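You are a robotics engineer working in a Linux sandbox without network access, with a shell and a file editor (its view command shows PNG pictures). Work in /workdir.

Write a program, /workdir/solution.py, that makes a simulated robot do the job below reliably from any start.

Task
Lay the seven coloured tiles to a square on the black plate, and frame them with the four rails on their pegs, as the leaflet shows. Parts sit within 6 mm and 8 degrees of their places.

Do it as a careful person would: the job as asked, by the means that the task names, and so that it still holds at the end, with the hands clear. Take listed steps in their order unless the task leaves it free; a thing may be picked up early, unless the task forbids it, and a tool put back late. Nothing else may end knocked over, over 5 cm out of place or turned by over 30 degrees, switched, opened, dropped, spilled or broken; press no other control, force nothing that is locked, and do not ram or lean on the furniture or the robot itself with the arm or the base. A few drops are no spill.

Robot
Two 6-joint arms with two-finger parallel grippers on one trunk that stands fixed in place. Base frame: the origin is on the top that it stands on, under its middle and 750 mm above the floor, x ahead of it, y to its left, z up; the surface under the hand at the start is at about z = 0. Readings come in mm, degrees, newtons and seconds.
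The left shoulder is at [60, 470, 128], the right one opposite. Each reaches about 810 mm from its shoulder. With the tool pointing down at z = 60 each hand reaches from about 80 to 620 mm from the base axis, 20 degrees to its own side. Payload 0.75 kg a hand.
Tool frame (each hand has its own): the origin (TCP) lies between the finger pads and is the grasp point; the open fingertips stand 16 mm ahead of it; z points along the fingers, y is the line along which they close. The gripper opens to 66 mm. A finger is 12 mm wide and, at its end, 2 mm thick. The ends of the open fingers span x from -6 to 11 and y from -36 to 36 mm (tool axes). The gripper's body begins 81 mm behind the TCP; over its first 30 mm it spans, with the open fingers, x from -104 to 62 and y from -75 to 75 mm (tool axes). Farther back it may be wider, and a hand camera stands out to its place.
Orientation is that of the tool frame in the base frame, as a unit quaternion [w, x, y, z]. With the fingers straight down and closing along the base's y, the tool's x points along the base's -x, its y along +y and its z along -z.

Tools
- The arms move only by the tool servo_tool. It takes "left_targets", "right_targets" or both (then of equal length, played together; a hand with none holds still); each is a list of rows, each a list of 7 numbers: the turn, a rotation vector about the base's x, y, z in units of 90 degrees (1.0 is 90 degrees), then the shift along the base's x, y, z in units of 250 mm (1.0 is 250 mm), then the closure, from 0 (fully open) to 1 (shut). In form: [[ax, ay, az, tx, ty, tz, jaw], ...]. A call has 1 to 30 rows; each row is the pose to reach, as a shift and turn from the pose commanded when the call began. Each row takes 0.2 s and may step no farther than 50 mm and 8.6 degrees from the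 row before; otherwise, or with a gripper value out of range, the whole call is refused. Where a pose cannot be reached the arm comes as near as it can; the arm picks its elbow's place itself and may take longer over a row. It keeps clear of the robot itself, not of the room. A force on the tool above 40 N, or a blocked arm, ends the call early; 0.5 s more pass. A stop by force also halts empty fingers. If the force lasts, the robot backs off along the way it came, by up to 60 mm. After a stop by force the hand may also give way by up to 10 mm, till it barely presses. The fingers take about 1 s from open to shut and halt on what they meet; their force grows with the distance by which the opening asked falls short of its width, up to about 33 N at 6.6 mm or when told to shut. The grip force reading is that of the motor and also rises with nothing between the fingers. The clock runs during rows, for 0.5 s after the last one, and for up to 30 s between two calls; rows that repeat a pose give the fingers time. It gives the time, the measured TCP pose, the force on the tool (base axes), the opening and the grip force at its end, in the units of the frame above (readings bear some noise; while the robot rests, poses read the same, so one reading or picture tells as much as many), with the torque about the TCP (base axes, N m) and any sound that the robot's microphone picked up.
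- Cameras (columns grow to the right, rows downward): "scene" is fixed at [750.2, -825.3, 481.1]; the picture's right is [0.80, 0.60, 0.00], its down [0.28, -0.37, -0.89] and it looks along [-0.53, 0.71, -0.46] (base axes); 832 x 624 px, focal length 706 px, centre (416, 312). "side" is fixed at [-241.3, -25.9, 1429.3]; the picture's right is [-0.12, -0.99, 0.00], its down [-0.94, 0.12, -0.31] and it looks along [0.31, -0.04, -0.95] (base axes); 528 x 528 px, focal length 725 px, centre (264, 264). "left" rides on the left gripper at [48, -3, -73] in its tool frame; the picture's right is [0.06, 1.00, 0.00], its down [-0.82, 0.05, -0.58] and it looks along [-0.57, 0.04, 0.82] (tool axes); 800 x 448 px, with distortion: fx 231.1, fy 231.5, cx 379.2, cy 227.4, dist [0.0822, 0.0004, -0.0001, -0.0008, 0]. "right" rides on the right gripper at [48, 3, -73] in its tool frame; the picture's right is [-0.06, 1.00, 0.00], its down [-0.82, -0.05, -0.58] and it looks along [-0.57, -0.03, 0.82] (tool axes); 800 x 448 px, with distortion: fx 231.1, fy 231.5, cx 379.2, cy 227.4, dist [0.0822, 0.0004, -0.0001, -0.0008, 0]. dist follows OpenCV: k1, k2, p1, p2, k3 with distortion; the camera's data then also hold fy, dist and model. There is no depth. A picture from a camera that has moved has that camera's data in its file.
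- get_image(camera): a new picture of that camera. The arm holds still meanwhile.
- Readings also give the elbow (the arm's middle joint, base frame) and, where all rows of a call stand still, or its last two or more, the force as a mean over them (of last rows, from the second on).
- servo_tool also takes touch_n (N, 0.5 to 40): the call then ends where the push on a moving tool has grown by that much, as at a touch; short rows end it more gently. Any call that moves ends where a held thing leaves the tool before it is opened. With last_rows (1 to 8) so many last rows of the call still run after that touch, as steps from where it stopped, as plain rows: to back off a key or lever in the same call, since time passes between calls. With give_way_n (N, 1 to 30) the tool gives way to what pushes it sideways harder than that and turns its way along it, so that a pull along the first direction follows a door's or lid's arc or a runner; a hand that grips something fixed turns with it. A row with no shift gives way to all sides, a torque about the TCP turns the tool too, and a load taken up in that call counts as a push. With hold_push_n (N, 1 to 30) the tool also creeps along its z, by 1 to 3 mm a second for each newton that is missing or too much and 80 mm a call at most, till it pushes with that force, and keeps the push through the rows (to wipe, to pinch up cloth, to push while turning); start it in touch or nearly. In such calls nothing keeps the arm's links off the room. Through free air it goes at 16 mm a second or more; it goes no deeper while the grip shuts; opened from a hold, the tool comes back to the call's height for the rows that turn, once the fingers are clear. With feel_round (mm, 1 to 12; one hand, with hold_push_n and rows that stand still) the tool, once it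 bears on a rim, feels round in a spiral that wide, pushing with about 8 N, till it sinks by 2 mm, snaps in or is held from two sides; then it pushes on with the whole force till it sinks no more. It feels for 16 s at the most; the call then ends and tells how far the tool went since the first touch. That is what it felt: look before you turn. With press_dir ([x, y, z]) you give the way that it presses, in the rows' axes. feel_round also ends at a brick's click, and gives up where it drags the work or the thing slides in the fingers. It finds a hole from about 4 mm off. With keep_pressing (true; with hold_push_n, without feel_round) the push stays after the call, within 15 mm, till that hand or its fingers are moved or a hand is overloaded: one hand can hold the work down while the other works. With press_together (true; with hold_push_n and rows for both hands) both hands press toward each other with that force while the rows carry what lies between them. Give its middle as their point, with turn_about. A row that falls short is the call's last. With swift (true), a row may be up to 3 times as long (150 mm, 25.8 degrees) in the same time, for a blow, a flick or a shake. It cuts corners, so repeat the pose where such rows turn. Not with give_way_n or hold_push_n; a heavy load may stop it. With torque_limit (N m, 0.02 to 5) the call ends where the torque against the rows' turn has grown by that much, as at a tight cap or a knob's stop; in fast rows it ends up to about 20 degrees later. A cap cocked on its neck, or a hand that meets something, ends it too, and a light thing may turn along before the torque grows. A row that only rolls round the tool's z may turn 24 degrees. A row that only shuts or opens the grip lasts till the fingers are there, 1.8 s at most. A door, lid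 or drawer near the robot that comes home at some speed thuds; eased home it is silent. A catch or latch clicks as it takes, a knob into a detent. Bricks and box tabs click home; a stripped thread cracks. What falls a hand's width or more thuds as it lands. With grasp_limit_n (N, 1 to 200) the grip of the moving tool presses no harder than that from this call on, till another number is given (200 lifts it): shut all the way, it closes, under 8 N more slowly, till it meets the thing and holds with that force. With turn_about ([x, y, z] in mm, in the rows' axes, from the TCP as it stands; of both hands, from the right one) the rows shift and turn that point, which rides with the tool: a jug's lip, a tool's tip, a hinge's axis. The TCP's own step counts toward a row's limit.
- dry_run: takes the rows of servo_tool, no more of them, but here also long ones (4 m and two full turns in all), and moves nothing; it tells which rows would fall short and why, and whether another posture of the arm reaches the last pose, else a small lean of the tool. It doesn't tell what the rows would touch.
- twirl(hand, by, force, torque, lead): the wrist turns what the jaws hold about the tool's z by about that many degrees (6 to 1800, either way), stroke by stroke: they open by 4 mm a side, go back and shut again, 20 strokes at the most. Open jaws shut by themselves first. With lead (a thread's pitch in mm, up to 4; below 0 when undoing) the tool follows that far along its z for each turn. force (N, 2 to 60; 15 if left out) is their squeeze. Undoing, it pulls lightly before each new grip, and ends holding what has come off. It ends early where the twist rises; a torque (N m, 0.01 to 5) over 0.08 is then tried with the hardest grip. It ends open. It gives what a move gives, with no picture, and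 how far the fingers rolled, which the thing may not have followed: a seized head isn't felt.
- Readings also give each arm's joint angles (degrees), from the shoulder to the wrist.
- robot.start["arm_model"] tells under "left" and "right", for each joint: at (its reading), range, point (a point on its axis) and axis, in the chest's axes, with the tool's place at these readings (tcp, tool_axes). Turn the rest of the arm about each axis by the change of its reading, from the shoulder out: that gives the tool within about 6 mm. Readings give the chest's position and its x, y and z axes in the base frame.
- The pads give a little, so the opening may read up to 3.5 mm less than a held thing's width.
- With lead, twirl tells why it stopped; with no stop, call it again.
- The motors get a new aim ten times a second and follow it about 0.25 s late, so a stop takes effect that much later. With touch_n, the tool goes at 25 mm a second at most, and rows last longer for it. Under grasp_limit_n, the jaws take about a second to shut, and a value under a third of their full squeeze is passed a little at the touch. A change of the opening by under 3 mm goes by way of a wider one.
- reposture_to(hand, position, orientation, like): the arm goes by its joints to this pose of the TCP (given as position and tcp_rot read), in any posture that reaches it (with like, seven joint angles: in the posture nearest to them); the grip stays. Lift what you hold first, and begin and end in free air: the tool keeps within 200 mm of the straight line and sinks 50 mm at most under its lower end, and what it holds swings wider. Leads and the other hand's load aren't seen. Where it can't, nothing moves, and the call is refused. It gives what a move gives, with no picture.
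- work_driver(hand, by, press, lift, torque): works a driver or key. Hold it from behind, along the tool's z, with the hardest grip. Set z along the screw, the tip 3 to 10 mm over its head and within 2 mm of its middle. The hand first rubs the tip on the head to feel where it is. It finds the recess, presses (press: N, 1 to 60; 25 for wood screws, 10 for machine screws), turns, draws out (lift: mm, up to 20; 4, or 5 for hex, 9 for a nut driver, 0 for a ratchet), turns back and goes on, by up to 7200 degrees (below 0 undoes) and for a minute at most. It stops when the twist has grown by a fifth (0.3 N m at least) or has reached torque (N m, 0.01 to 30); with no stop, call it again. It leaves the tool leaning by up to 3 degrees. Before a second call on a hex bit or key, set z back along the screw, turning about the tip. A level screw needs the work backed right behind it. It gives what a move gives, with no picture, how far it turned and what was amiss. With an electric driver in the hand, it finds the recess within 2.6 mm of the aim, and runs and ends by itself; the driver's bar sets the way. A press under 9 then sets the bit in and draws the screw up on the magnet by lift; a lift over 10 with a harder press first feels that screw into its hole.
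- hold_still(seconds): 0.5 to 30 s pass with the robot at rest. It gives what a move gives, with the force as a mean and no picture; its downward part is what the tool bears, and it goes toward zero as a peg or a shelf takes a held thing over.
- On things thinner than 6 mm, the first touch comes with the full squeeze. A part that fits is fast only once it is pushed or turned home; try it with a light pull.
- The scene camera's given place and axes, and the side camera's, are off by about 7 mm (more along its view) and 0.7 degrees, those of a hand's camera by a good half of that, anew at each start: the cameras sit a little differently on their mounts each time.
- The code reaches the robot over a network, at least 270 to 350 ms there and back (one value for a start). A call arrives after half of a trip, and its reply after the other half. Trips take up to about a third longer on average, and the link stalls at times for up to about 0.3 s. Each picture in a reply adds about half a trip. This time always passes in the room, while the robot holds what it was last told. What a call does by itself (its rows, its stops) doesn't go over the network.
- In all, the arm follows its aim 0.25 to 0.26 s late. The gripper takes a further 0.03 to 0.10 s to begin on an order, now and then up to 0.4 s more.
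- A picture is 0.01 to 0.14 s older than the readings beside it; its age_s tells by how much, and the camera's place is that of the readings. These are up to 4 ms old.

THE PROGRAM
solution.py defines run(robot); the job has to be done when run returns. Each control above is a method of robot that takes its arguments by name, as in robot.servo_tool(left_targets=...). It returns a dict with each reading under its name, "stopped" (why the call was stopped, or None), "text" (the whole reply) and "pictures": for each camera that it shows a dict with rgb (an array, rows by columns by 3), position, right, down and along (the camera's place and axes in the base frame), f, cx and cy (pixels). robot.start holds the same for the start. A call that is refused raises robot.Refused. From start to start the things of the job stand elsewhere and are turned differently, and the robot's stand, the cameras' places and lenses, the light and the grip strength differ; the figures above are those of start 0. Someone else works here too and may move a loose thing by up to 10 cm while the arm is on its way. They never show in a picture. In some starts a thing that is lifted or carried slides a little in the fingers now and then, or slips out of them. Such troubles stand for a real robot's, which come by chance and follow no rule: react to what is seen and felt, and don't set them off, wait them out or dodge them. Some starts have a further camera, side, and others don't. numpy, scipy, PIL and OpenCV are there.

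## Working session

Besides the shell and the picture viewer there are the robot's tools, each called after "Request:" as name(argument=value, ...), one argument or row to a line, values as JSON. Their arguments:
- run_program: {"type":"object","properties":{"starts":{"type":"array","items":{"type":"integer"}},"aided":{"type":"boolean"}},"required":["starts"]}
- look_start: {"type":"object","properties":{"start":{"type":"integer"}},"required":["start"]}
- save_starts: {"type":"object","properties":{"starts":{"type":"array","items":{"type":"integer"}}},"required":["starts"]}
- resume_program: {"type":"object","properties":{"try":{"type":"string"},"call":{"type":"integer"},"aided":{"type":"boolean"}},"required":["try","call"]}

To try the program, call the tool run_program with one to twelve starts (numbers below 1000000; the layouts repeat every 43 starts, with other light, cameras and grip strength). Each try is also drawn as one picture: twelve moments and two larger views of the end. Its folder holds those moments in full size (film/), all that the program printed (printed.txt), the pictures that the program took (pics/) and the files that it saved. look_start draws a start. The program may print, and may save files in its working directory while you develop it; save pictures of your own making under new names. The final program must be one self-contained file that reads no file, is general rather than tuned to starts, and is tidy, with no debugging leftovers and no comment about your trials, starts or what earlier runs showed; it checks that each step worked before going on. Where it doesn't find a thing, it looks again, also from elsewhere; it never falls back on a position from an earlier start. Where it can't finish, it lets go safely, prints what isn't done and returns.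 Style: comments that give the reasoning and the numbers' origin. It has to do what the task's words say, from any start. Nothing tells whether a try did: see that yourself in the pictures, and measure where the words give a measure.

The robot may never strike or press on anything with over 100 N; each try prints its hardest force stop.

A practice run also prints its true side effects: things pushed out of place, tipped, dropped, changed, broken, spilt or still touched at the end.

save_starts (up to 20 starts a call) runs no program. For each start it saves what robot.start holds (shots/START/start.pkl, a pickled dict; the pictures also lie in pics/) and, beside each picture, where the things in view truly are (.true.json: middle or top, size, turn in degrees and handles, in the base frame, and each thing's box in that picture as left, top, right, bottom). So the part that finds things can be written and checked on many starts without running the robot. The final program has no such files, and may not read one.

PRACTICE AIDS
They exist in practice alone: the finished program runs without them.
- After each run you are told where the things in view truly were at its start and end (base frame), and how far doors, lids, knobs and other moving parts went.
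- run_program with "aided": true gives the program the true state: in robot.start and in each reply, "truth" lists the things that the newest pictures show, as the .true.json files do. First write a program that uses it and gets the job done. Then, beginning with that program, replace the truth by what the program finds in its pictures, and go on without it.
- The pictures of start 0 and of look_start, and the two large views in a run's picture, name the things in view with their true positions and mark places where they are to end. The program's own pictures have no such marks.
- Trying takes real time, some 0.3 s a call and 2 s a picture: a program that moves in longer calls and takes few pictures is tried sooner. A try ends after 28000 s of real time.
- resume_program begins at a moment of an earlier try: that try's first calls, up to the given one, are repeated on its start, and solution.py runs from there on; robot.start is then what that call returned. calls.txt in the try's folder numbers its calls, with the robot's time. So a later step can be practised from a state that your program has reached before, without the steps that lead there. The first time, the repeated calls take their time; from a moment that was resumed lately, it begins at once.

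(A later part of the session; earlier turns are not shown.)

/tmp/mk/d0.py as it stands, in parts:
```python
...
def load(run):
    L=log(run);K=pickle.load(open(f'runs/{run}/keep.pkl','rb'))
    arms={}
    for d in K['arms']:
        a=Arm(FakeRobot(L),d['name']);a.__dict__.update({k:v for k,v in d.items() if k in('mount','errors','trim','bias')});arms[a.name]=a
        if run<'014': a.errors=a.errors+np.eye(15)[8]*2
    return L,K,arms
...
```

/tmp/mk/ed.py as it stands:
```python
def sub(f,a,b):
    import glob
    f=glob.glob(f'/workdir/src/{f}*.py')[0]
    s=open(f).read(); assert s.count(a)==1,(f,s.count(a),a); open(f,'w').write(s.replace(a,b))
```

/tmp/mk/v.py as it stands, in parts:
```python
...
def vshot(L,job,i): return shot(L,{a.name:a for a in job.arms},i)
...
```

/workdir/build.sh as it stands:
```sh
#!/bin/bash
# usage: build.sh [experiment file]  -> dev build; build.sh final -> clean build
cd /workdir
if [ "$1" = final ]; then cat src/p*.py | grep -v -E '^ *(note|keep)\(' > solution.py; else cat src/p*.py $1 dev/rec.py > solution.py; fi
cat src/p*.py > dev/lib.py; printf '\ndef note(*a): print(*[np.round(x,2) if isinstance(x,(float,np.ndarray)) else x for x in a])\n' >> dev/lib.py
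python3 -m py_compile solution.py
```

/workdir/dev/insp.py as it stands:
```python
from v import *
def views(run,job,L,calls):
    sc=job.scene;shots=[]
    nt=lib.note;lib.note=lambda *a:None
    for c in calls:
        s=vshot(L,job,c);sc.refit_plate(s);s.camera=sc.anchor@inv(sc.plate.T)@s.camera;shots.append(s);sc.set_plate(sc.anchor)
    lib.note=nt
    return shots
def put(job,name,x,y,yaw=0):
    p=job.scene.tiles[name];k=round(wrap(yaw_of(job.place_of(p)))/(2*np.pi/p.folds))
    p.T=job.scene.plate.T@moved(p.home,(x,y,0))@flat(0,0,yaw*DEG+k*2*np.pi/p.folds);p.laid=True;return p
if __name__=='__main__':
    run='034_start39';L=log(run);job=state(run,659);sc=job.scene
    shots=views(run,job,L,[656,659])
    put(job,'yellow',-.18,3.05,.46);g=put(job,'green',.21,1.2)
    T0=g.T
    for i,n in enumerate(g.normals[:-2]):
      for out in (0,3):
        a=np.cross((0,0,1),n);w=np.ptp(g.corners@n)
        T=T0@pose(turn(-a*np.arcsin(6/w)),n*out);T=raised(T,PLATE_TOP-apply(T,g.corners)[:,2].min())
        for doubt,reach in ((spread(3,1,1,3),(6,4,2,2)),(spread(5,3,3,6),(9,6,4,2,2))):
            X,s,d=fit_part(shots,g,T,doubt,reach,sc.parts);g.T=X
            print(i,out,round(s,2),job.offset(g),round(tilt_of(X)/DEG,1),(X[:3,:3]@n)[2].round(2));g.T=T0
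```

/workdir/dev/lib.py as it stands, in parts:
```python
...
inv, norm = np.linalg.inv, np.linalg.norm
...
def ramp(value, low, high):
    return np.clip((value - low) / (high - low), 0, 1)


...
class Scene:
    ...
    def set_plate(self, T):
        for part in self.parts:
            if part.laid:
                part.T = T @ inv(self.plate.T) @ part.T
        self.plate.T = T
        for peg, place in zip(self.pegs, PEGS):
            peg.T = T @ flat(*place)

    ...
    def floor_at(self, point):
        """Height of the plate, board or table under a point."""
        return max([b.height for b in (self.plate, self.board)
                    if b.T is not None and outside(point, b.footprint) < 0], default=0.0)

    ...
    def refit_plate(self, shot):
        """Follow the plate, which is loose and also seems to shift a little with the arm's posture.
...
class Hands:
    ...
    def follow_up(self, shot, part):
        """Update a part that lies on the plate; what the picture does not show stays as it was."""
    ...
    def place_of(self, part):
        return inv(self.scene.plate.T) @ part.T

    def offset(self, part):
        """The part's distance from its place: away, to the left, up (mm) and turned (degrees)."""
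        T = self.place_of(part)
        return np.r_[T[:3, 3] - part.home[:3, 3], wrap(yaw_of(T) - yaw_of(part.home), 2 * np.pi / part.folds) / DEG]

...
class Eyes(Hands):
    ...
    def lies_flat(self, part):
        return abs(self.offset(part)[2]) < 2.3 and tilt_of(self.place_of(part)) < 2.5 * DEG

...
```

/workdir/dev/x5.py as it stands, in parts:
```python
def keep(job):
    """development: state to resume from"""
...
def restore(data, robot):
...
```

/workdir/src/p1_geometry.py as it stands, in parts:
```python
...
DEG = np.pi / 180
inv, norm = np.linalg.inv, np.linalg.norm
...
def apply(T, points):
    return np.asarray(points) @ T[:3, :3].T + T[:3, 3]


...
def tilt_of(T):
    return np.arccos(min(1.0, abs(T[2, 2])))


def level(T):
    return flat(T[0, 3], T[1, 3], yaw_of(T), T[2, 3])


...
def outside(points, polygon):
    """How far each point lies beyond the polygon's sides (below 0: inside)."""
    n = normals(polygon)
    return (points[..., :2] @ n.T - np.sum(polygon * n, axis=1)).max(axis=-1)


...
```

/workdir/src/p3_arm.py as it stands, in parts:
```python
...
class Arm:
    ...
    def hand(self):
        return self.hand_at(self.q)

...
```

View /workdir/v/a.png

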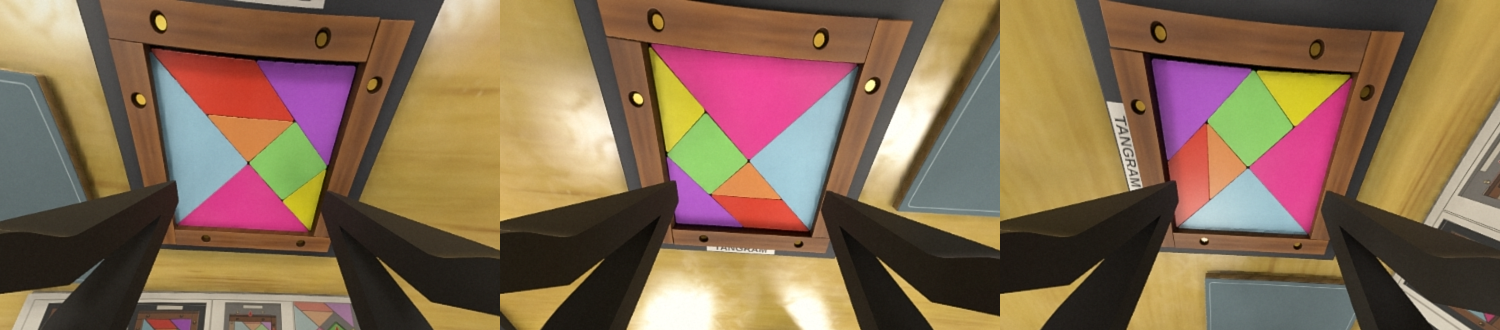

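```bash
cd /workdir; cat src/p8_hands.py; cat dev/v.py
```

```text
# ------------------------------------------------------------ single actions

FORK, RAKE_PLAY = 20.0, 3.0     # for raking: an opening that no tile passes, and how far behind it the fingers land


class Hands:
    """Looking, picking, setting down and sliding, with one arm at a time."""

    def __init__(self, robot):
        self.arms = [Arm(robot, "left"), Arm(robot, "right")]
        self.scene = Scene()
        self.planner = Planner(self.scene)
        self.active = None              # the arm that is out over the table
        self.held = None                # the part in its fingers ...
        self.grasp = None               # ... how it was taken ...
        self.grip = None                # ... and that part's pose in the hand frame
        self.plate_seen = True          # whether the last picture of the plate showed it in its place

    def park(self):
        arm, self.active = self.active, None
        if arm:
            self.move(arm, hand_pose((270, 440 * arm.side, 210), -45 * DEG * arm.side))

    def travel(self, arm, T):
        if arm is not self.active:
            self.park()
            self.active = arm
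        self.move(arm, T)

    def move(self, arm, T):
        load = apply(self.grip, self.held.corners) if self.held else np.zeros((0, 3))
        start, end = (raised(X, max(0, TRAVEL_HEIGHT - X[2, 3])) for X in (arm.hand, T))
        way = self.planner.route(arm, start, end, load)
        stopped = arm.go(*([start] if start[2, 3] > arm.hand[2, 3] + 15 else []), *way, step=40)
        note("move", arm.name, T[:3, 3], yaw_of(T @ DOWN) / DEG, len(way), "miss", arm.hand[:3, 3] - end[:3, 3], stopped)
        self.feel(arm)
        if norm(arm.hand[:3, 3] - end[:3, 3]) > 12 and not stopped:
            stopped = arm.go(end)
        if stopped or norm(arm.hand[:3, 3] - end[:3, 3]) > 25:
            raise Trouble(f"the {arm.name} hand did not get where it should: {stopped}")

    def allowed(self, arm, T):
        """Near its trunk or the arm's own foot, the robot has the last word on a pose."""
        if norm(T[:2, 3]) > 175 and norm(T[:2, 3] - arm.shoulder[:2]) > 230:
            return True
        if arm is not self.active:
            self.park()
        start = hand_pose(arm.shoulder * (1, 1, 0) + (250, -200 * arm.side, 90), -40 * DEG * arm.side)
        # Near its own body the robot only edges on, row by row: so the last stretch has many rows.
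        way = [start] + arm.line(start, raised(T, 60), 150)[::-3][::-1] + [raised(T, h) for h in (45, 30, 20, 12, 10)]
        return arm.would_reach(way, [moved(T, d) for d in ((2, 2, 10), (-2, -2, 6), (2, -2, 2), (-2, 2, -1))])

    def overlook(self, point, height):
        """Pictures of a place from one side after another, the handiest first."""
        ways = []
        for arm, yaw, back in product([self.active] if self.held else self.arms,
                                      np.arange(0, 360, 30) * DEG, (15, 60, 105, 150)):
            T = hand_pose(point * (1, 1, 0) + rot_z(yaw) @ (-back, 0, height), yaw)
            ways.append((self.planner.cost(arm, raised(T, -20)) + back / 40 + 2 * (arm is not self.active)
                         + 4 * ramp(norm(T[:2, 3] - arm.shoulder[:2]), 290, 220)
                         + 4 * ramp(norm(T[:2, 3]), 200, 150), arm, yaw, T))
        taken = []
        for cost, arm, yaw, T in sorted(ways, key=lambda way: way[0]):
            if cost < 9 and all(abs(wrap(yaw - other)) > 80 * DEG for other in taken):
                taken.append(yaw)
                self.travel(arm, T)
                yield self.look(arm)

    def look(self, arm):
        """A picture, from which the held part, the plate and the parts on it are measured anew."""
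        shot, scene = arm.look(), self.scene
        self.feel(arm)
        if self.held:
            # The part may have slid in the fingers: a second, wider search shows that.
            part, prior = self.held, shot.hand @ self.grasp.aligned(self.grip)
            fits = [fit_part([shot], part, prior, self.grasp.doubt(slide, swing), reaches, lifted=True)
                    for slide, swing, reaches in ((1.5, 0.7, (6, 4, 2, 2)), (6, 10, (20, 14, 8, 4, 2, 2)))]
            T, support, _ = fits[1] if fits[1][1] > fits[0][1] + 0.1 else fits[0]
            note("  held", part.name, twist_of(self.grasp.hand @ inv(shot.hand) @ T) / [1, 1, 1, DEG, DEG, DEG], float(fits[0][1]), float(fits[1][1]), "gap", arm.gap)
            if support > 0.4:
                self.grip = inv(shot.hand) @ T
            part.T = shot.hand @ self.grip
        if norm(shot.hand[:2, 3] - scene.anchor[:2, 3]) < 130:
            self.plate_seen = scene.refit_plate(shot)
            for part in scene.parts:
                if part.laid:
                    self.follow_up(shot, part)
        return shot

    def feel(self, arm):
        """Check that the held part is still between the fingers."""
        if self.held and arm.gap < self.grasp.width - 6:
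            part, self.held, self.grasp = self.held, None, None
            part.lose(arm.hand[:3, 3])
            raise Trouble(f"{part} slipped out of the fingers")

    def follow_up(self, shot, part):
        """Update a part that lies on the plate; what the picture does not show stays as it was."""
        T = self.place_of(part)
        guess = self.scene.plate.T @ flat(*T[:2, 3], yaw_of(T), PLATE_TOP)
        fit, support, _ = fit_part([shot], part, guess, spread(1.5, 0.4, 0.3, 1.5), (6, 3, 2), self.scene.parts)
        if support > 0.6 and tilt_of(T) < 2.5 * DEG:
            part.T = fit
        note("  laid", part.name, self.offset(part), float(support))

    def place_of(self, part):
        return inv(self.scene.plate.T) @ part.T

    def offset(self, part):
        """The part's distance from its place: away, to the left, up (mm) and turned (degrees)."""
        T = self.place_of(part)
        return np.r_[T[:3, 3] - part.home[:3, 3], wrap(yaw_of(T) - yaw_of(part.home), 2 * np.pi / part.folds) / DEG]

    def hover(self, arm, T):
        """Bring the hand over a pose on the plate, and look; someone may have moved the plate meanwhile."""
        scene = self.scene
        place = inv(scene.plate.T) @ T
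        self.travel(arm, raised(T, 45))
        self.look(arm)
        if not self.plate_seen:
            self.find_plate()
            self.travel(arm, raised(scene.plate.T @ place, 45))
            self.look(arm)

    def find_plate(self):
        """Look at the plate from higher up. If it has been moved, that was by 100 mm at the most."""
        scene, shots = self.scene, []
        for shot in self.overlook(scene.anchor[:3, 3], 170):
            if self.plate_seen:
                return
            shots.append(shot)
            guess = spot_plate(shots, [part for part in scene.parts if part.laid], scene.board)
            T, _, good, wanted = catch_plate(shot, guess, spread(8, 0.6, 0.15, 3), (14, 8, 5, 3, 2))
            note("find plate", T[:2, 3], yaw_of(T) / DEG, good, wanted)
            if good > max(40, 0.6 * wanted) and norm(T[:2, 3] - scene.anchor[:2, 3]) < 120:
                scene.anchor = flat(*T[:2, 3], yaw_of(T))
                scene.set_plate(T)
                return
        raise Trouble("the plate is not to be made out")

    def rehearse(self, arm, T, height, slant=np.zeros(3)):
        """Practise the descent in the air above T until the arm ends where it is asked to."""
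        for trust in (0.9, 0.6, 0.5):
            miss = arm.land(raised(T, height), trust, slant)
            note("  rehearse", miss)
            if norm(miss) < (1.2 if trust > 0.8 else 1.8):
                break

    def descend(self, arm, T, beside, above):
        """Land on T within these tolerances; the fingers may end on something, which shows as height.

        If they keep ending a little high, that is the table: far out, heights are up to 3 mm off.
        """
        for attempt in range(4):
            self.rehearse(arm, T, 16)
            miss = arm.land(T, 0.0)
            note("  land", miss, "force", arm.force)
            if norm(miss[:2]) < beside + 0.2 * attempt and miss[2] < above + 0.6 * attempt:
                return
        raise Trouble(f"the {arm.name} hand does not come down where it should")

    def room_for(self, part, grasp, but=()):
        """How much room the open fingers have beside other things and above the table."""
        T = part.T @ grasp.approach
        tips = apply(T, at_height(box(-TIP_HALF, TIP_HALF, -grasp.opening / 2, grasp.opening / 2), 0))
        return min(finger_room(T, (grasp.width, grasp.opening), self.scene.low_things(part, *but)),
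                   3 * tips[:, 2].min() + 3)

    def pick(self, arm, part, grasp):
        self.grasp = grasp
        room = self.room_for(part, grasp)
        arm.aim_gap(OPEN)
        self.travel(arm, raised(part.T @ grasp.approach, 55))
        shots = [self.look(arm)]
        self.confirm(part, shots)
        self.review(shots[0], part.middle, 60, but=part)
        if self.planner.cost(arm, part.T @ grasp.approach, 3) == np.inf \
                or self.room_for(part, grasp) < min(room - 1, 0.5):
            raise Trouble(f"seen from close by, {part} needs another grasp")
        arm.aim_gap(grasp.opening)
        arm.land(raised(part.T @ grasp.approach, 22), 1.0)
        self.confirm(part, shots[:int(tilt_of(part.T) > 2 * DEG)] + [self.look(arm)])
        play, lower = (grasp.opening - grasp.width) / 2, 1.5 * min(part.missed, 2)
        self.descend(arm, raised(part.T @ grasp.approach, -lower), np.clip(play - 0.4, 1.3, 2.5), 1.8 + lower)
        grip = inv(arm.hand @ inv(grasp.approach) @ grasp.hand) @ part.T
        arm.relax()
        arm.set_gap(0)
        note("  closed", arm.gap, float(grasp.width))
        if not -3.8 < arm.gap - grasp.width < 2:        # the pads give by up to 3.5 mm
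            part.missed += 1
            part.lose()         # they may have pushed it about
            arm.set_gap(grasp.opening)
            raise Trouble(f"the fingers did not close on {part}")
        self.held, self.grip, part.laid, part.missed = part, grasp.aligned(grip), False, 0
        arm.rise(45)
        self.look(arm)

    def review(self, shot, point, radius, but=None):
        """Measure the loose parts round a point again, as far as this picture shows them well."""
        for part in self.scene.loose():
            if part is not but and part is not self.held and outside(point, part.footprint) < radius:
                self.scene.measure(part, [shot], part.T, (9, 6, 4, 2, 2), least=0.85 if part.is_rail else 0.7)

    def confirm(self, part, shots):
        """Measure a part from close by, just before it is taken."""
        if not self.scene.measure(part, shots, part.T, (14, 8, 4, 2, 2)):
            part.lose()
            self.grasp = None
            raise Trouble(f"{part} is no longer where it was")

    def release(self, arm, play):
        """Open by so much on each side, and go up with the fingers still that close."""
        arm.relax()
        note("  release", float(play), "tips", (inv(self.scene.plate.T) @ arm.hand)[:3, 3])
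        arm.set_gap(min(OPEN, arm.gap + 1.3 + 2 * play))
        note("  released", arm.gap, "tips", (inv(self.scene.plate.T) @ arm.hand)[:3, 3])
        part, self.held, self.grasp = self.held, None, None
        part.T = arm.hand @ self.grip
        arm.rise(45)
        arm.aim_gap(OPEN)

    def set_down(self, arm, T):
        """Leave the held part at a free place."""
        part = self.held
        self.travel(arm, raised(T @ inv(self.grip), 45))
        self.look(arm)
        hand = T @ inv(self.grip)
        arm.land(raised(hand, 16), 1.0)
        arm.land(raised(hand, 0.5), 0.0)
        note("  set down", arm.hand[:3, 3] - hand[:3, 3])
        self.feel(arm)
        self.release(arm, 5)
        part.T = part.resting(part.T, self.scene.floor_at(T[:2, 3]), 0)

    def rake(self, arm, part, fork, gap, shift):
        """Set the fingertips down behind the part, at fork from its centre, and draw it along by the shift."""
        self.travel(arm, raised(moved(fork, part.middle * (1, 1, 0)), 55))
        self.confirm(part, [self.look(arm)])
        arm.aim_gap(gap)
        start = moved(fork, part.middle * (1, 1, 0))
        self.descend(arm, start, 2.5, 3.5)
        # Aimed a little low, the tips brush the table rather than ride over the part.
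        arm.go(raised(moved(start, shift + RAKE_PLAY * unit(shift)), -1), step=6, trust=0.5)
        note("  raked", arm.hand[:3, 3] - start[:3, 3], shift, arm.force)
        arm.rise(45)
        arm.aim_gap(OPEN)
        part.lose(part.middle + shift)      # it turns on the way

    def knock_over(self, T):
        """Brush along x of T over a tile that stands there on edge; the lowest of them is 32 mm high."""
        scene, ways = self.scene, []
        for arm, heading, yaw in product(self.arms, (0, np.pi), np.arange(0, 360, 90) * DEG):
            start, end = (T @ flat(0, 0, heading) @ hand_pose((x, 0, 19), yaw) for x in (-24, 20))
            room = min(finger_room(X, (0, 0), scene.low_things()) for X in (start, end))
            free = min(outside(end[:3, 3], part.footprint) for part in scene.parts if part.T is not None)
            strange = scene.strange(np.vstack([apply(X, at_height(ring(8, 4), 0)) for X in (start, end)]))
            ways.append((max(self.planner.cost(arm, X) for X in (start, end)) + 20 * ramp(room, 4, 0)
                         + 20 * strange + 2 * ramp(free, 20, 0), arm, start, end))
        for _, arm, start, end in cheapest(ways)[:1]:
            arm.aim_gap(0)
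            self.travel(arm, raised(start, 45))
            arm.land(start, 1.0)
            arm.go(end, step=8)
            arm.rise(45)
            arm.aim_gap(OPEN)

    def push(self, arm, tip, stroke):
        """Set the shut fingers down and open them, so that one of them pushes a tile along.

        The jaws move far more exactly than the arm does. stroke(hand) gives the opening that brings
        the finger to its goal from where the hand has really come to rest; poses are in the plate frame.
        """
        plate = self.scene.plate
        arm.aim_gap(0)
        self.hover(arm, plate.T @ tip)
        arm.land(raised(plate.T @ tip, 20), 1.0)
        self.descend(arm, plate.T @ tip, 2.0, 1.3)
        arm.relax()
        hand = inv(plate.T) @ arm.hand
        arm.set_gap(stroke(hand))
        note("  pushed", float(stroke(hand)), arm.gap, "height", hand[2, 3] - PLATE_TOP, "gave", (inv(plate.T) @ arm.hand - hand)[:3, 3], "force", arm.force)
        arm.set_gap(0)
        arm.rise(45)
        arm.aim_gap(OPEN)
from d0 import *
import lib
exec(open('dev/x5.py').read())
def state(run,call=None):
    K=pickle.load(open(f'runs/{run}/keep.pkl','rb'))['states']
    c=max(k for k in K if call is None or k<=call) if call is None or min(K)<=call else min(K)
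    return restore(K[c],None)
def vshot(L,job,i): return shot(L,{a.name:a for a in job.arms},i)
def crop(sh,draws,c,half=110,k=2):
    im=cv2.resize(sh.rgb,None,fx=k,fy=k,interpolation=cv2.INTER_CUBIC)
    for p,T in draws: draw(im,sh,p,T,k=k)
    cs,_=cv2.findContours(cv2.resize(sh.clear,None,fx=k,fy=k),cv2.RETR_LIST,cv2.CHAIN_APPROX_NONE);cv2.drawContours(im,cs,-1,(0,255,255),1)
    return cv2.getRectSubPix(im,(2*half*k,2*half*k),(c[0]*k,c[1]*k))
```

```bash
cd /workdir; tail -45 runs/040_start179/notes.txt | grep -E "purple|move|plate"
```

```text
[704]   laid purple [ 2.01 -0.19  0.08 -1.2 ] 0.89
[705] move right [ 270. -440.  210.] 45.0 1 miss [-2.28  1.51 -4.28] None
[706] move left [338.06  75.54 105.  ] 180.0 1 miss [-1.42 -0.17 -0.98] None
[707]   plate [321.93  72.97] [ 0.    0.    0.2   0.09 -0.01 -0.  ] 209 222
[707]   laid purple [ 5.16  2.26 -0.15 -1.14] 0.79
[707]   measure purple [284.63 118.52  13.74] -1.33 tilt 0.01 0.82 0.61 [0.54 0.85 0.14 0.48 0.56]
[707]   inspected purple [ 5.43  2.93 -0.26 -1.4 ] 0.01 False
[710] move left [270. 440. 210.] -45.0 1 miss [2.38 2.18 0.8 ] None
```

```bash
cd /workdir; sed -n 1,205p src/p1_geometry.py | grep -n -A14 -E "^def (outside|gap_between|ramp)"; cat dev/ed.py; grep -n KEPT runs/040_start198/notes.txt | tail -4;  grep -n KEPT runs/040_start179/notes.txt | tail -4; grep -n "laid purple" runs/040_start198/notes.txt | tail -14; grep -n "laid purple" runs/040_start179/notes.txt | tail -14
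```

```text
115:def outside(points, polygon):
116-    """How far each point lies beyond the polygon's sides (below 0: inside)."""
117-    n = normals(polygon)
118-    return (points[..., :2] @ n.T - np.sum(polygon * n, axis=1)).max(axis=-1)
119-
120-
121:def gap_between(a, b, shifts=np.zeros(2)):
122-    """Gap between two convex polygons (below 0: overlap), for each shift of the first."""
123-    n = np.vstack([-normals(a), normals(b)])
124-    return ((a @ n.T).min(axis=0) - (b @ n.T).max(axis=0) + shifts @ n.T).max(axis=-1)
125-
126-
127-def hull(points):
128-    return cv2.convexHull(np.float32(points[:, :2]))[:, 0].astype(float)
129-
130-
131-def ring(radius, count):
132-    return radius * np.array([rot_z(a)[:2, 0] for a in np.arange(count) * 2 * np.pi / count])
133-
134-
135-class Body:
def sub(f,a,b):
    import glob
    f=glob.glob(f'/workdir/src/{f}*.py')[0]
    s=open(f).read(); assert s.count(a)==1,(f,s.count(a),a); open(f,'w').write(s.replace(a,b))
1361:[766] KEPT
1363:[766] KEPT
1717:[888] KEPT
1917:[941] KEPT
1381:[613] KEPT
1510:[670] KEPT
1512:[670] KEPT
1632:[707] KEPT
1678:[885]   laid purple [ 1.08 -1.2   0.03 -0.35] 0.93
1691:[888]   laid purple [ 0.61 -1.82 -0.01  0.11] 0.95
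1734:[901]   laid purple [ 0.03 -3.11 -0.05 -0.13] 0.94
1747:[903]   laid purple [ 1.23 -1.88  0.02  0.23] 0.97
1760:[905]   laid purple [ 1.59 -1.49  0.02  0.17] 0.85
1772:[907]   laid purple [ 1.53 -1.43 -0.   -0.7 ] 0.81
1786:[911]   laid purple [ 1.54 -1.44  0.   -0.97] 0.71
1801:[916]   laid purple [ 1.59 -1.49  0.   -0.8 ] 0.65
1815:[920]   laid purple [ 1.59 -1.49  0.   -0.8 ] 0.59
1830:[925]   laid purple [ 1.77 -1.68  0.01 -1.03] 0.67
1847:[931]   laid purple [ 1.73 -1.64 -0.   -1.33] 0.82
1862:[936]   laid purple [ 1.2  -1.63 -0.01 -0.04] 0.61
1875:[939]   laid purple [ 1.2  -1.63 -0.01 -0.04] 0.5
1899:[941]   laid purple [ 4.28  1.3  -0.14  0.19] 0.73
1347:[610]   laid purple [ 1.4  -0.92 -0.2  -0.  ] 1.0
1358:[613]   laid purple [ 0.93 -1.32  0.05 -0.24] 0.88
1419:[650]   laid purple [ 1.93 -1.1  -0.   -0.05] 1.0
1430:[652]   laid purple [ 1.23 -1.11  0.   -0.09] 1.0
1444:[657]   laid purple [ 1.11 -1.05 -0.   -0.06] 1.0
1459:[662]   laid purple [ 1.21 -1.18  0.01 -0.12] 1.0
1473:[667]   laid purple [ 1.41 -1.12  0.01 -0.38] 0.96
1485:[670]   laid purple [ 1.01 -1.68  0.05 -0.82] 0.95
1530:[685]   laid purple [ 1.45 -1.38  0.56 -0.62] 0.07
1542:[687]   laid purple [ 1.45 -1.38  0.56 -0.62] 0.13
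1558:[693]   laid purple [ 1.45 -1.38  0.56 -0.62] 0.2
1575:[699]   laid purple [ 1.45 -1.38  0.56 -0.62] 0.13
1590:[704]   laid purple [ 2.01 -0.19  0.08 -1.2 ] 0.89
1604:[707]   laid purple [ 5.16  2.26 -0.15 -1.14] 0.79
```

```bash
cd /workdir; cat > /tmp/e.py <<'E'
import sys; sys.path.insert(0,'dev')
from ed import sub
sub('p6','''    def measure(self, part, shots, guess, reaches, least=0.5):''','''    def in_frame(self, part, T):
        """How deep a laid part at T would stick in a rail. A fit may stray there, as rails shade and hide edges."""
        corners = apply(T, part.corners)
        return max([np.minimum(-outside(corners, rail.footprint), rail.top - corners[:, 2]).max()
                    for rail in self.rails if part.laid and rail.laid and rail is not part], default=0.0)

    def measure(self, part, shots, guess, reaches, least=0.5):''')
sub('p6','''        if max(rating for rating, _ in rated) < 0.93:''','''        if max(map(merit, rated)) < 0.93:''')
sub('p6','''        floor = self.floor_at(guess[:2, 3])
        rated = [level(guess)]''','''        def merit(item):
            rating, (T, _, _) = item
            return rating - 0.5 * ramp(self.in_frame(part, T), 1.2, 3)

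        floor = self.floor_at(guess[:2, 3])
        rated = [level(guess)]''')
sub('p6','''max(rated, key=lambda item: item[0])[1]''','''max(rated, key=merit)[1]''')
sub('p8','''        if support > 0.6 and tilt_of(T) < 2.5 * DEG:''','''        if support > 0.6 and tilt_of(T) < 2.5 * DEG and self.scene.in_frame(part, fit) < 1.5:''')
E
python3 /tmp/e.py; ./build.sh dev/x5.py; sed -n 135,170p src/p1_geometry.py
cat > dev/fin.py <<'E'
# replay the last inspection of each run offline
from insp import *
for d in sorted(glob.glob('runs/'+sys.argv[1]+'*'))[int(sys.argv[2])::2]:
    run=d[5:];L=log(run);K=pickle.load(open(d+'/keep.pkl','rb'))['states'];ks=sorted(K)
    last=restore(K[ks[-1]],None)
    prev=[k for k in ks if sum(r.laid for r in restore(K[k],None).scene.rails)==3]
    if not prev: print(run,'no state');continue
    old=restore(K[prev[-1]],None);job=last;sc=job.scene
    for n,p in sc.tiles.items(): p.T=sc.plate.T@old.place_of(old.scene.tiles[n])
    calls=[]
    for i in range(ks[-1],0,-1):
        if L[i][0]=='get_image':
            if abs(vshot(L,job,i).hand[2,3]-105)>12: break
            calls.insert(0,i)
    lib.note=lambda *a:None
    shots=[];cams=[];unsure=laid=sc.parts[::-1]
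    for c in calls:
        s=vshot(L,job,c);sc.refit_plate(s)
        for p in sc.parts: job.follow_up(s,p)
        shots.append(s);cams.append(inv(sc.plate.T)@s.camera);sc.set_plate(sc.anchor)
        for v_,c_ in zip(shots,cams): v_.camera=sc.anchor@c_
        if len(shots)>1: unsure=[p for p in unsure if not sc.measure(p,shots,p.T,(9,6,4,2,2),0.6)]
    lost=[p.name for p in unsure if not sc.measure(p,shots,p.T,(3,2,2),0.35)]
    print(run,calls,'unsure',[p.name for p in unsure],'lost',lost,' '.join(f"{n}:{job.offset(p)[0]:.1f},{job.offset(p)[1]:.1f}" for n,p in sc.tiles.items()),flush=True)
E
(python3 dev/fin.py 040 0 & python3 dev/fin.py 040 1; wait) 2>&1 | tail -30
```

```text
class Body:
    """A convex prism that stands on z = 0 of its frame; T is its pose, None while unknown."""

    def __init__(self, outline, height, T=None):
        self.outline, self.height, self.T = outline, height, T
        n = normals(outline)
        self.normals = np.vstack([at_height(n, 0), (0, 0, 1), (0, 0, -1)])
        self.offsets = np.r_[np.sum(outline * n, axis=1), height, 0]
        self.corners = np.vstack([at_height(outline, 0), at_height(outline, height)])

    def beyond(self, points):
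        """How far points lie beyond each face."""
        return apply(inv(self.T), points) @ self.normals.T - self.offsets

    def hides(self, eye, points):
        """Whether the body, grown sideways by a millimetre, lies between the eye and each point."""
        start, end = (self.beyond(p) - (self.normals[:, 2] == 0) for p in (eye, points))
        t = start / np.where(abs(start - end) < 1e-9, 1e-9, start - end)
        enter = np.where(start > end, t, 0).max(axis=-1).clip(0)
        leave = np.where(start <= end, t, 1).min(axis=-1)
        return (enter < leave) & ((1 - enter) * norm(points - eye, axis=-1) > 2)

    @property
    def footprint(self):
        return hull(apply(self.T, self.corners))

    @property
    def top(self):
        return apply(self.T, self.corners)[:, 2].max()

    @property
    def middle(self):
        return apply(self.T, (0, 0, self.height / 2))


DOWN = pose(rot_y(np.pi))
040_start173 [647, 649] unsure [] lost [] pink:1.0,-1.6 blue:1.2,-1.1 yellow:1.5,-0.7 orange:2.2,-0.4 red:2.5,0.2 purple:0.4,-2.2 green:1.7,-0.1
040_start174 [816, 819, 821] unsure [] lost [] pink:0.6,0.0 blue:2.4,-1.6 yellow:-2.3,-3.0 orange:3.5,-1.0 red:3.8,0.8 purple:-0.0,-0.9 green:1.6,0.3
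040_start177 [742, 744, 746, 749] unsure ['red'] lost [] pink:0.4,-1.6 blue:1.0,-1.6 yellow:1.0,-1.9 orange:1.6,-1.2 red:1.9,-0.4 purple:2.4,-0.4 green:1.3,-1.4
040_start179 [704, 707] unsure [] lost [] pink:0.5,-1.4 blue:0.9,-1.1 yellow:-0.7,-3.4 orange:0.1,-2.5 red:0.5,-1.4 purple:5.4,2.9 green:-0.2,-2.8
040_start180 [661, 663] unsure [] lost [] pink:0.9,-1.3 blue:1.2,-1.0 yellow:-0.2,-3.0 orange:0.6,-2.2 red:0.9,-1.6 purple:1.4,-1.7 green:0.4,-2.5
040_start185 [669, 671, 673, 676] unsure ['red'] lost [] pink:1.0,-1.4 blue:1.8,-1.7 yellow:-0.0,-3.1 orange:0.7,-2.7 red:0.8,-1.9 purple:1.0,-1.5 green:0.2,-2.6
040_start190 [812, 815] unsure [] lost [] pink:0.9,-1.1 blue:1.6,-1.2 yellow:1.1,-2.1 orange:1.8,-1.5 red:2.3,-0.6 purple:0.8,-2.8 green:1.4,-1.7
040_start191 [854, 857] unsure [] lost [] pink:0.7,-0.8 blue:1.7,-1.2 yellow:0.2,-2.2 orange:1.0,-2.2 red:1.0,-0.9 purple:1.1,-1.9 green:0.5,-1.8
040_start193 [689, 692] unsure [] lost [] pink:1.0,-1.4 blue:1.4,-1.2 yellow:0.3,-2.8 orange:1.0,-2.2 red:1.4,-1.5 purple:1.2,-2.4 green:0.7,-2.5
040_start195 [865, 868] unsure [] lost [] pink:1.0,-1.1 blue:1.6,-1.1 yellow:0.4,-2.1 orange:1.5,-1.8 red:1.9,-1.1 purple:4.6,2.3 green:0.9,-1.9
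040_start197 [623, 625, 628] unsure [] lost [] pink:1.1,-1.2 blue:1.7,-1.2 yellow:0.6,-1.7 orange:1.4,-1.8 red:1.6,-0.9 purple:0.5,-2.8 green:1.2,-1.8
040_start198 [936, 939, 941] unsure [] lost [] pink:0.5,-0.9 blue:1.6,-1.4 yellow:1.0,-1.3 orange:1.7,-1.4 red:1.8,-0.6 purple:5.3,2.5 green:1.1,-1.1
```

```bash
cd /workdir; sed -e 's/lib.note=lambda \*a:None/lib.note=lambda *a:print(*[np.round(x,2) if isinstance(x,(float,np.ndarray)) else x for x in a], sc.in_frame(sc.tiles["purple"],sc.tiles["purple"].T)) if "purple" in a[:2] else None/' dev/fin.py > dev/fin2.py; for s in 179 195 198; do python3 dev/fin2.py 040_start$s 0; done
```

```text
Traceback (most recent call last):
  File "/workdir/dev/fin2.py", line 18, in <module>
    s=vshot(L,job,c);sc.refit_plate(s)
                     ~~~~~~~~~~~~~~^^^
  File "/workdir/dev/lib.py", line 1161, in refit_plate
    note("  plate", self.anchor[:2, 3], twist_of(inv(self.anchor) @ T) / [1, 1, 1, DEG, DEG, DEG], good, wanted)
    ~~~~^^^^^^^^^^^^^^^^^^^^^^^^^^^^^^^^^^^^^^^^^^^^^^^^^^^^^^^^^^^^^^^^^^^^^^^^^^^^^^^^^^^^^^^^^^^^^^^^^^^^^^^^
  File "/workdir/dev/fin2.py", line 15, in <lambda>
    lib.note=lambda *a:print(*[np.round(x,2) if isinstance(x,(float,np.ndarray)) else x for x in a], sc.in_frame(sc.tiles["purple"],sc.tiles["purple"].T)) if "purple" in a[:2] else None
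                                                                                                                                                              ^^^^^^^^^^^^^^^^^
ValueError: The truth value of an array with more than one element is ambiguous. Use a.any() or a.all()
Traceback (most recent call last):
  File "/workdir/dev/fin2.py", line 18, in <module>
    s=vshot(L,job,c);sc.refit_plate(s)
                     ~~~~~~~~~~~~~~^^^
  File "/workdir/dev/lib.py", line 1161, in refit_plate
    note("  plate", self.anchor[:2, 3], twist_of(inv(self.anchor) @ T) / [1, 1, 1, DEG, DEG, DEG], good, wanted)
    ~~~~^^^^^^^^^^^^^^^^^^^^^^^^^^^^^^^^^^^^^^^^^^^^^^^^^^^^^^^^^^^^^^^^^^^^^^^^^^^^^^^^^^^^^^^^^^^^^^^^^^^^^^^^
  File "/workdir/dev/fin2.py", line 15, in <lambda>
    lib.note=lambda *a:print(*[np.round(x,2) if isinstance(x,(float,np.ndarray)) else x for x in a], sc.in_frame(sc.tiles["purple"],sc.tiles["purple"].T)) if "purple" in a[:2] else None
                                                                                                                                                              ^^^^^^^^^^^^^^^^^
ValueError: The truth value of an array with more than one element is ambiguous. Use a.any() or a.all()
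Traceback (most recent call last):
  File "/workdir/dev/fin2.py", line 18, in <module>
    s=vshot(L,job,c);sc.refit_plate(s)
                     ~~~~~~~~~~~~~~^^^
  File "/workdir/dev/lib.py", line 1161, in refit_plate
    note("  plate", self.anchor[:2, 3], twist_of(inv(self.anchor) @ T) / [1, 1, 1, DEG, DEG, DEG], good, wanted)
    ~~~~^^^^^^^^^^^^^^^^^^^^^^^^^^^^^^^^^^^^^^^^^^^^^^^^^^^^^^^^^^^^^^^^^^^^^^^^^^^^^^^^^^^^^^^^^^^^^^^^^^^^^^^^
  File "/workdir/dev/fin2.py", line 15, in <lambda>
    lib.note=lambda *a:print(*[np.round(x,2) if isinstance(x,(float,np.ndarray)) else x for x in a], sc.in_frame(sc.tiles["purple"],sc.tiles["purple"].T)) if "purple" in a[:2] else None
                                                                                                                                                              ^^^^^^^^^^^^^^^^^
ValueError: The truth value of an array with more than one element is ambiguous. Use a.any() or a.all()
```

```bash
cd /workdir; sed -i 's/if "purple" in a\[:2\]/if str(a[1])=="purple"/' dev/fin2.py; for s in 179 195 198; do python3 dev/fin2.py 040_start$s 0; done; grep -n -A3 "^def ramp" src/*
```

```text
  laid purple [ 2.07 -0.18  0.09 -1.22] 0.89 -0.4680960698742922
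  laid purple [ 5.17  2.28 -0.15 -1.14] 0.79 0.8497373967378508
  measure purple [284.64 118.5   13.75] -1.33 tilt 0.01 0.82 0.61 [0.54 0.85 0.38 0.5  0.54] 1.9620666140166634
040_start179 [704, 707] unsure [] lost [] pink:0.5,-1.4 blue:0.9,-1.1 yellow:-0.7,-3.4 orange:0.1,-2.5 red:0.5,-1.4 purple:5.4,2.9 green:-0.2,-2.8
  laid purple [ 0.97 -2.21  0.98 -0.63] 0.55 -1.263978673767383
  laid purple [ 0.97 -2.21  0.98 -0.63] 0.5 -1.403749715857714
  measure purple [283.13  71.75  13.5 ] -1.05 tilt 0.03 0.7 0.45 [ 0.67  0.53 -0.22 -0.28  0.7 ] -1.267259821994685
040_start195 [865, 868] unsure [] lost [] pink:1.0,-1.1 blue:1.6,-1.1 yellow:0.4,-2.1 orange:1.5,-1.8 red:1.9,-1.1 purple:4.6,2.3 green:0.9,-1.9
  laid purple [ 1.17 -1.66  0.01  0.03] 0.89 -1.8399944542255753
  laid purple [ 1.17 -1.66  0.01  0.03] 0.5 -1.7733543785187749
  measure purple [280.96 116.17  14.37] -0.04 tilt 0.01 0.56 0.35 [ 0.56  0.59 -0.16 -0.26  0.38] -1.7941566409954817
  laid purple [ 4.18  1.21 -0.14  0.19] 0.7 0.7057284054627928
  measure purple [285.24 120.42  14.23] -0.06 tilt 0.03 0.63 0.3 [0.38 0.66 0.6  0.59 0.39] 0.7979730326222239
040_start198 [936, 939, 941] unsure [] lost [] pink:0.5,-0.9 blue:1.6,-1.4 yellow:1.0,-1.3 orange:1.7,-1.4 red:1.8,-0.6 purple:5.3,2.5 green:1.1,-1.1
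src/p2_camera.py:126:def ramp(value, low, high):
src/p2_camera.py-127-    return np.clip((value - low) / (high - low), 0, 1)
src/p2_camera.py-128-
src/p2_camera.py-129-
```

```bash
cd /workdir; cat > /tmp/e.py <<'E'
import sys; sys.path.insert(0,'dev')
from ed import sub
sub('pb','''        """The parts that are not within the task's 6 mm and 8 degrees."""
        return [part for part in self.scene.parts
                if not (part.laid and norm(self.offset(part)[:3]) < 6 and abs(self.offset(part)[3]) < 8)]
''','''        """The parts that are not within the task's 6 mm and 8 degrees."""
        parts = self.scene.parts
        # Seven flat tiles have only 1.2 mm of play in the closed frame, whose shade blurs their outer edges.
        if all(part.laid and self.lies_flat(part) for part in parts):
            return []
        return [part for part in parts
                if not (part.laid and norm(self.offset(part)[:3]) < 6 and abs(self.offset(part)[3]) < 8)]
''')
E
python3 /tmp/e.py; ./build.sh dev/x5.py; grep -n -i -B12 -A6 "force" runs/040_start174/calls.txt | head -5; grep -n -E "TROUBLE|move.*(force|stop)" runs/040_start174/notes.txt; grep -n TROUBLE runs/040_start195/notes.txt; cat src/p3_arm.py
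```

```text
104:[95] TROUBLE a rail is no longer where it was 
1446:[672] TROUBLE the fingers did not close on a rail 
1519:[711] TROUBLE the left hand was stopped on its way down: stopped in row 16 (left hand): the force on the tool passed its limit at 40 N (the readings are from after the stop); the commanded pose is now the measured one 
81:[73] TROUBLE a rail is no longer where it was 
438:[296] TROUBLE the yellow tile slipped out of the fingers 
512:[344] TROUBLE the left hand was stopped on its way down: stopped in row 13 (left hand): the held thing left the tool; the commanded pose is now the measured one 
513:[346] TROUBLE the yellow tile slipped out of the fingers 
554:[359] TROUBLE the yellow tile left the proper place 
602:[384] TROUBLE the left hand does not come down where it should 
645:[407] TROUBLE the fingers did not close on the yellow tile 
985:[533] TROUBLE the red tile cannot be slid into its place 
1039:[554] TROUBLE the fingers did not close on the red tile 
1148:[593] TROUBLE the purple tile slipped out of the fingers 
1728:[777] TROUBLE seen from close by, a rail needs another grasp 


# ---------------------------------------------------------------------- arms

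OPEN = 66.0
# Friction lets a joint rest this far short of its command, with the wrist 500 mm out.
JOINT_PLAY = np.array([0.16, 1.0, 0.54, 0.24, 0.29, 0.22]) * DEG
STROKE = 35.0       # a descent this long, slowing down, ends within about 0.6 mm of where it last did


class Arm:
    """One arm, driven in terms of the true pose of its fingertips."""

    def __init__(self, robot, name):
        self.robot, self.name = robot, name
        self.side = 1 if name == "left" else -1
        self.shoulder = np.array([60.0, 470.0 * self.side, 128.0])
        self.mount = flat(-2.0, 0, 0, -TCP_TO_TIP - 1.5) @ tool_camera(self.side)
        self.tint = np.ones(3)          # the camera's colour cast
        self.errors = np.zeros(15)      # 6 joint zeros, 3 of the foot's place, 6 of the tip's pose
        self.bias = np.zeros(6)         # joint angles behind the camera's pose, less those read
        self.heading = np.zeros(6)      # each joint's last direction
        self.read(robot.start)
        self.command = forward(self.shoulder, self.q + self.lead(self.q))
        self.jaw = 1 - min(self.gap / OPEN, 1.0)

    def read(self, reply):
        w, *xyz = reply[self.name + "_tcp_rot"]
        tcp = pose(Rotation.from_quat([*xyz, w]).as_matrix(), reply[self.name + "_position"])
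        self.q = inverse(self.shoulder, tcp) + self.bias
        self.gap = reply[self.name + "_finger_gap"]

    def hand_at(self, q, errors=None):
        e = self.errors if errors is None else errors
        return forward(self.shoulder + e[6:9], q + e[:6]) @ flat(2.0, 0, 0, TCP_TO_TIP) @ twist(e[9:])

    @property
    def hand(self):
        return self.hand_at(self.q)

    def joints_for(self, T):
        e = self.errors
        return inverse(self.shoulder + e[6:9], T @ inv(flat(2.0, 0, 0, TCP_TO_TIP) @ twist(e[9:]))) - e[:6]

    def reaches(self, T):
        q = self.joints_for(T)
        return bool(np.all(q > JOINT_LOW) and np.all(q < JOINT_HIGH))

    def bearing(self, point):
        return np.arctan2(*(point[:2] - self.shoulder[:2])[::-1])

    def lead(self, q):
        """How far each joint's command has to be ahead: its sag under gravity and its friction."""
        lever = ((rot_y(q[1]) @ UPPER_ARM)[0] + FOREARM * np.sin(q[1] + q[2])) / 500
        sag = np.array([0, -1.14 * lever, -0.27 * np.sin(q[1] + q[2]), 0, 0, 0]) * DEG
        return sag + self.heading * JOINT_PLAY * (1, max(1.2 * lever - 0.2, 0.3), 1, 1, 1, 1)

    def rows(self, poses):
        return [[*map(float, turn_of(T[:3, :3] @ self.command[:3, :3].T) / (90 * DEG)),
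                 *map(float, (T[:3, 3] - self.command[:3, 3]) / 250), float(self.jaw)] for T in poses]

    def send(self, targets, **options):
        """Command TCP poses, cut into rows of a legal length. Returns why it stopped, if it did."""
        poses, last = [], self.command
        for T in targets:
            shift, swing = T[:3, 3] - last[:3, 3], turn_of(T[:3, :3] @ last[:3, :3].T)
            count = int(max(norm(shift) / 49, norm(swing) / (8.4 * DEG))) + 1
            poses += [pose(turn(swing * k) @ last[:3, :3], last[:3, 3] + shift * k)
                      for k in np.arange(1, count + 1) / count]
            last = T
        for i in range(0, len(poses), 20):      # 20 rows turn by less than 180 degrees
            reply = self.robot.servo_tool(**{self.name + "_targets": self.rows(poses[i:i + 20])}, **options)
            self.command = poses[i:i + 20][-1]
            self.read(reply)
            if reply["stopped"]:
                self.heading = np.zeros(6)
                self.settle(1.0)
                return reply["stopped"]
        return None

    def settle(self, trust):
        """Rows count from a command that is never reported: infer it from where the arm rests."""
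        inferred = forward(self.shoulder, self.q + self.lead(self.q))
        self.command = self.command @ twist(trust * twist_of(inv(self.command) @ inferred))

    def follow(self, path, trust=1.0, rest=False, **options):
        """Go through joint angles; trust says how much of the final miss is taken as lasting.

        While its command stays ahead, the arm creeps on by 1 to 3 mm, most of all when the
        jaws move. With rest, the command comes back to where the joints are free of strain.
        """
        targets, before = [], self.q
        for q in path:
            self.heading = np.clip(self.heading + (q - before) / (0.15 * DEG), -1, 1)
            aim = q + self.lead(q)
            aim[2] = max(aim[2], JOINT_LOW[2] - 5 * DEG)
            targets.append(forward(self.shoulder, aim))
            before = q
        if rest:
            self.heading = np.zeros(6)
            targets.append(forward(self.shoulder, before + self.lead(before)))
        stopped = self.send(targets, **options)
        self.settle(trust)
        return stopped

    def line(self, A, B, step):
        """Poses along the straight line from A to B, turning the way that the wrist can."""
        def split(T):
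            yaw, bearing = yaw_of(T @ DOWN), self.bearing(T[:3, 3])
            return np.r_[T[:3, 3], bearing + wrap(yaw - bearing), turn_of((rot_z(yaw) @ DOWN[:3, :3]).T @ T[:3, :3])]
        a, b = split(A), split(B)
        count = int(max(norm((b - a)[:3]) / step, norm((b - a)[3:]) / (7 * DEG))) + 1
        return [pose(rot_z(v[3]) @ DOWN[:3, :3] @ turn(v[4:]), v[:3]) for v in np.linspace(a, b, count + 1)[1:]]

    def go(self, *poses, step=35.0, **options):
        path = sum((self.line(A, B, step) for A, B in zip((self.hand,) + poses, poses)), [])
        return self.follow([self.joints_for(T) for T in path], **options)

    def rise(self, height):
        """Back out along the fingers, gently, since they may be close beside something; then straight up."""
        out = [self.hand @ flat(0, 0, 0, -d) for d in (3.5, 11)]
        up = [raised(out[1], k * max(height - 11, 0)) for k in (0.45, 1)]
        return self.follow([self.joints_for(T) for T in out + up], trust=0.5)

    def relax(self):
        """Stay where the hand is, without pressing on whatever it touches."""
        self.follow([], trust=0.0, rest=True)

    def land(self, T, trust, slant=np.zeros(3)):
        """Come down on T, with every joint arriving from the same side each time. Returns the miss.

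        slant is how far to the side the hand still is, for each millimetre of height.
        """
        q = self.joints_for(T)
        # Shoulder and elbow both have to move well, else one of them sticks.
        change = q - self.joints_for(raised(T, 5))
        share = np.clip(change[2] / change[1], 0.5, 2)
        back = (forward(self.shoulder, q - 0.01 * np.array([0, 1, share, 0, -1 - share, 0]))
                - forward(self.shoulder, q))[:3, 3]
        back = max((STROKE * (back / back[2] + k * slant) for k in (1, 1.4, 0.7)),
                   key=lambda back: min(*abs(q - self.joints_for(moved(T, back)))[1:3], 1.2 * DEG))
        down = [self.joints_for(moved(T, k * back)) for k in (1, 0.74, 0.5, 0.3, 0.15, 0.06, 0)]
        aside = np.array([1, 0, 0, 1.5, 0, 1.5]) * DEG
        hand = self.hand
        climb = T[2, 3] + STROKE - hand[2, 3]
        up = [self.joints_for(raised(hand, k * climb)) for k in ((0.2, 0.6, 1) if climb > 22 else ())]
        stopped = self.follow(up + [down[0] - aside, down[0] - aside / 2] + down, trust, rest=True)
        if stopped:
            raise Trouble(f"the {self.name} hand was stopped on its way down: {stopped}")
        return self.hand[:3, 3] - T[:3, 3]

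    def aim_gap(self, gap):
        """The opening to ask for in the rows to come."""
        self.jaw = float(np.clip(1 - gap / OPEN, 0, 1))

    def set_gap(self, gap):
        self.aim_gap(gap)
        self.send([self.command])

    def lengthen(self, length):
        """Take the fingertips as that much farther out; the camera stays where it is."""
        self.errors[11] += length
        self.mount = flat(0, 0, 0, -length) @ self.mount

    def would_reach(self, way, poses):
        """The robot's own word on whether, coming by that way, it reaches the poses without meeting itself."""
        rows = self.rows([forward(self.shoulder, self.joints_for(T)) for T in way + poses])
        text = self.robot.dry_run(**{self.name + "_targets": rows})["text"]
        short = text.partition("fall short")[2].partition("(")[0].replace(",", " ").split()
        return not any(word.isdigit() and int(word) > len(way) for word in short)

    def look(self):
        picture = self.robot.get_image(camera=self.name)["pictures"][self.name]
        u, _, v = np.linalg.svd(np.array([picture["right"], picture["down"], picture["along"]]).T)
        q = inverse(self.shoulder, pose(u @ v, picture["position"]) @ inv(tool_camera(self.side)))
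        # The picture's pose is steadier than the readings, and has a zero of its own.
        self.bias = self.bias + 0.4 * (q - self.q)
        self.q = q
        return Shot(self, picture, q)
```

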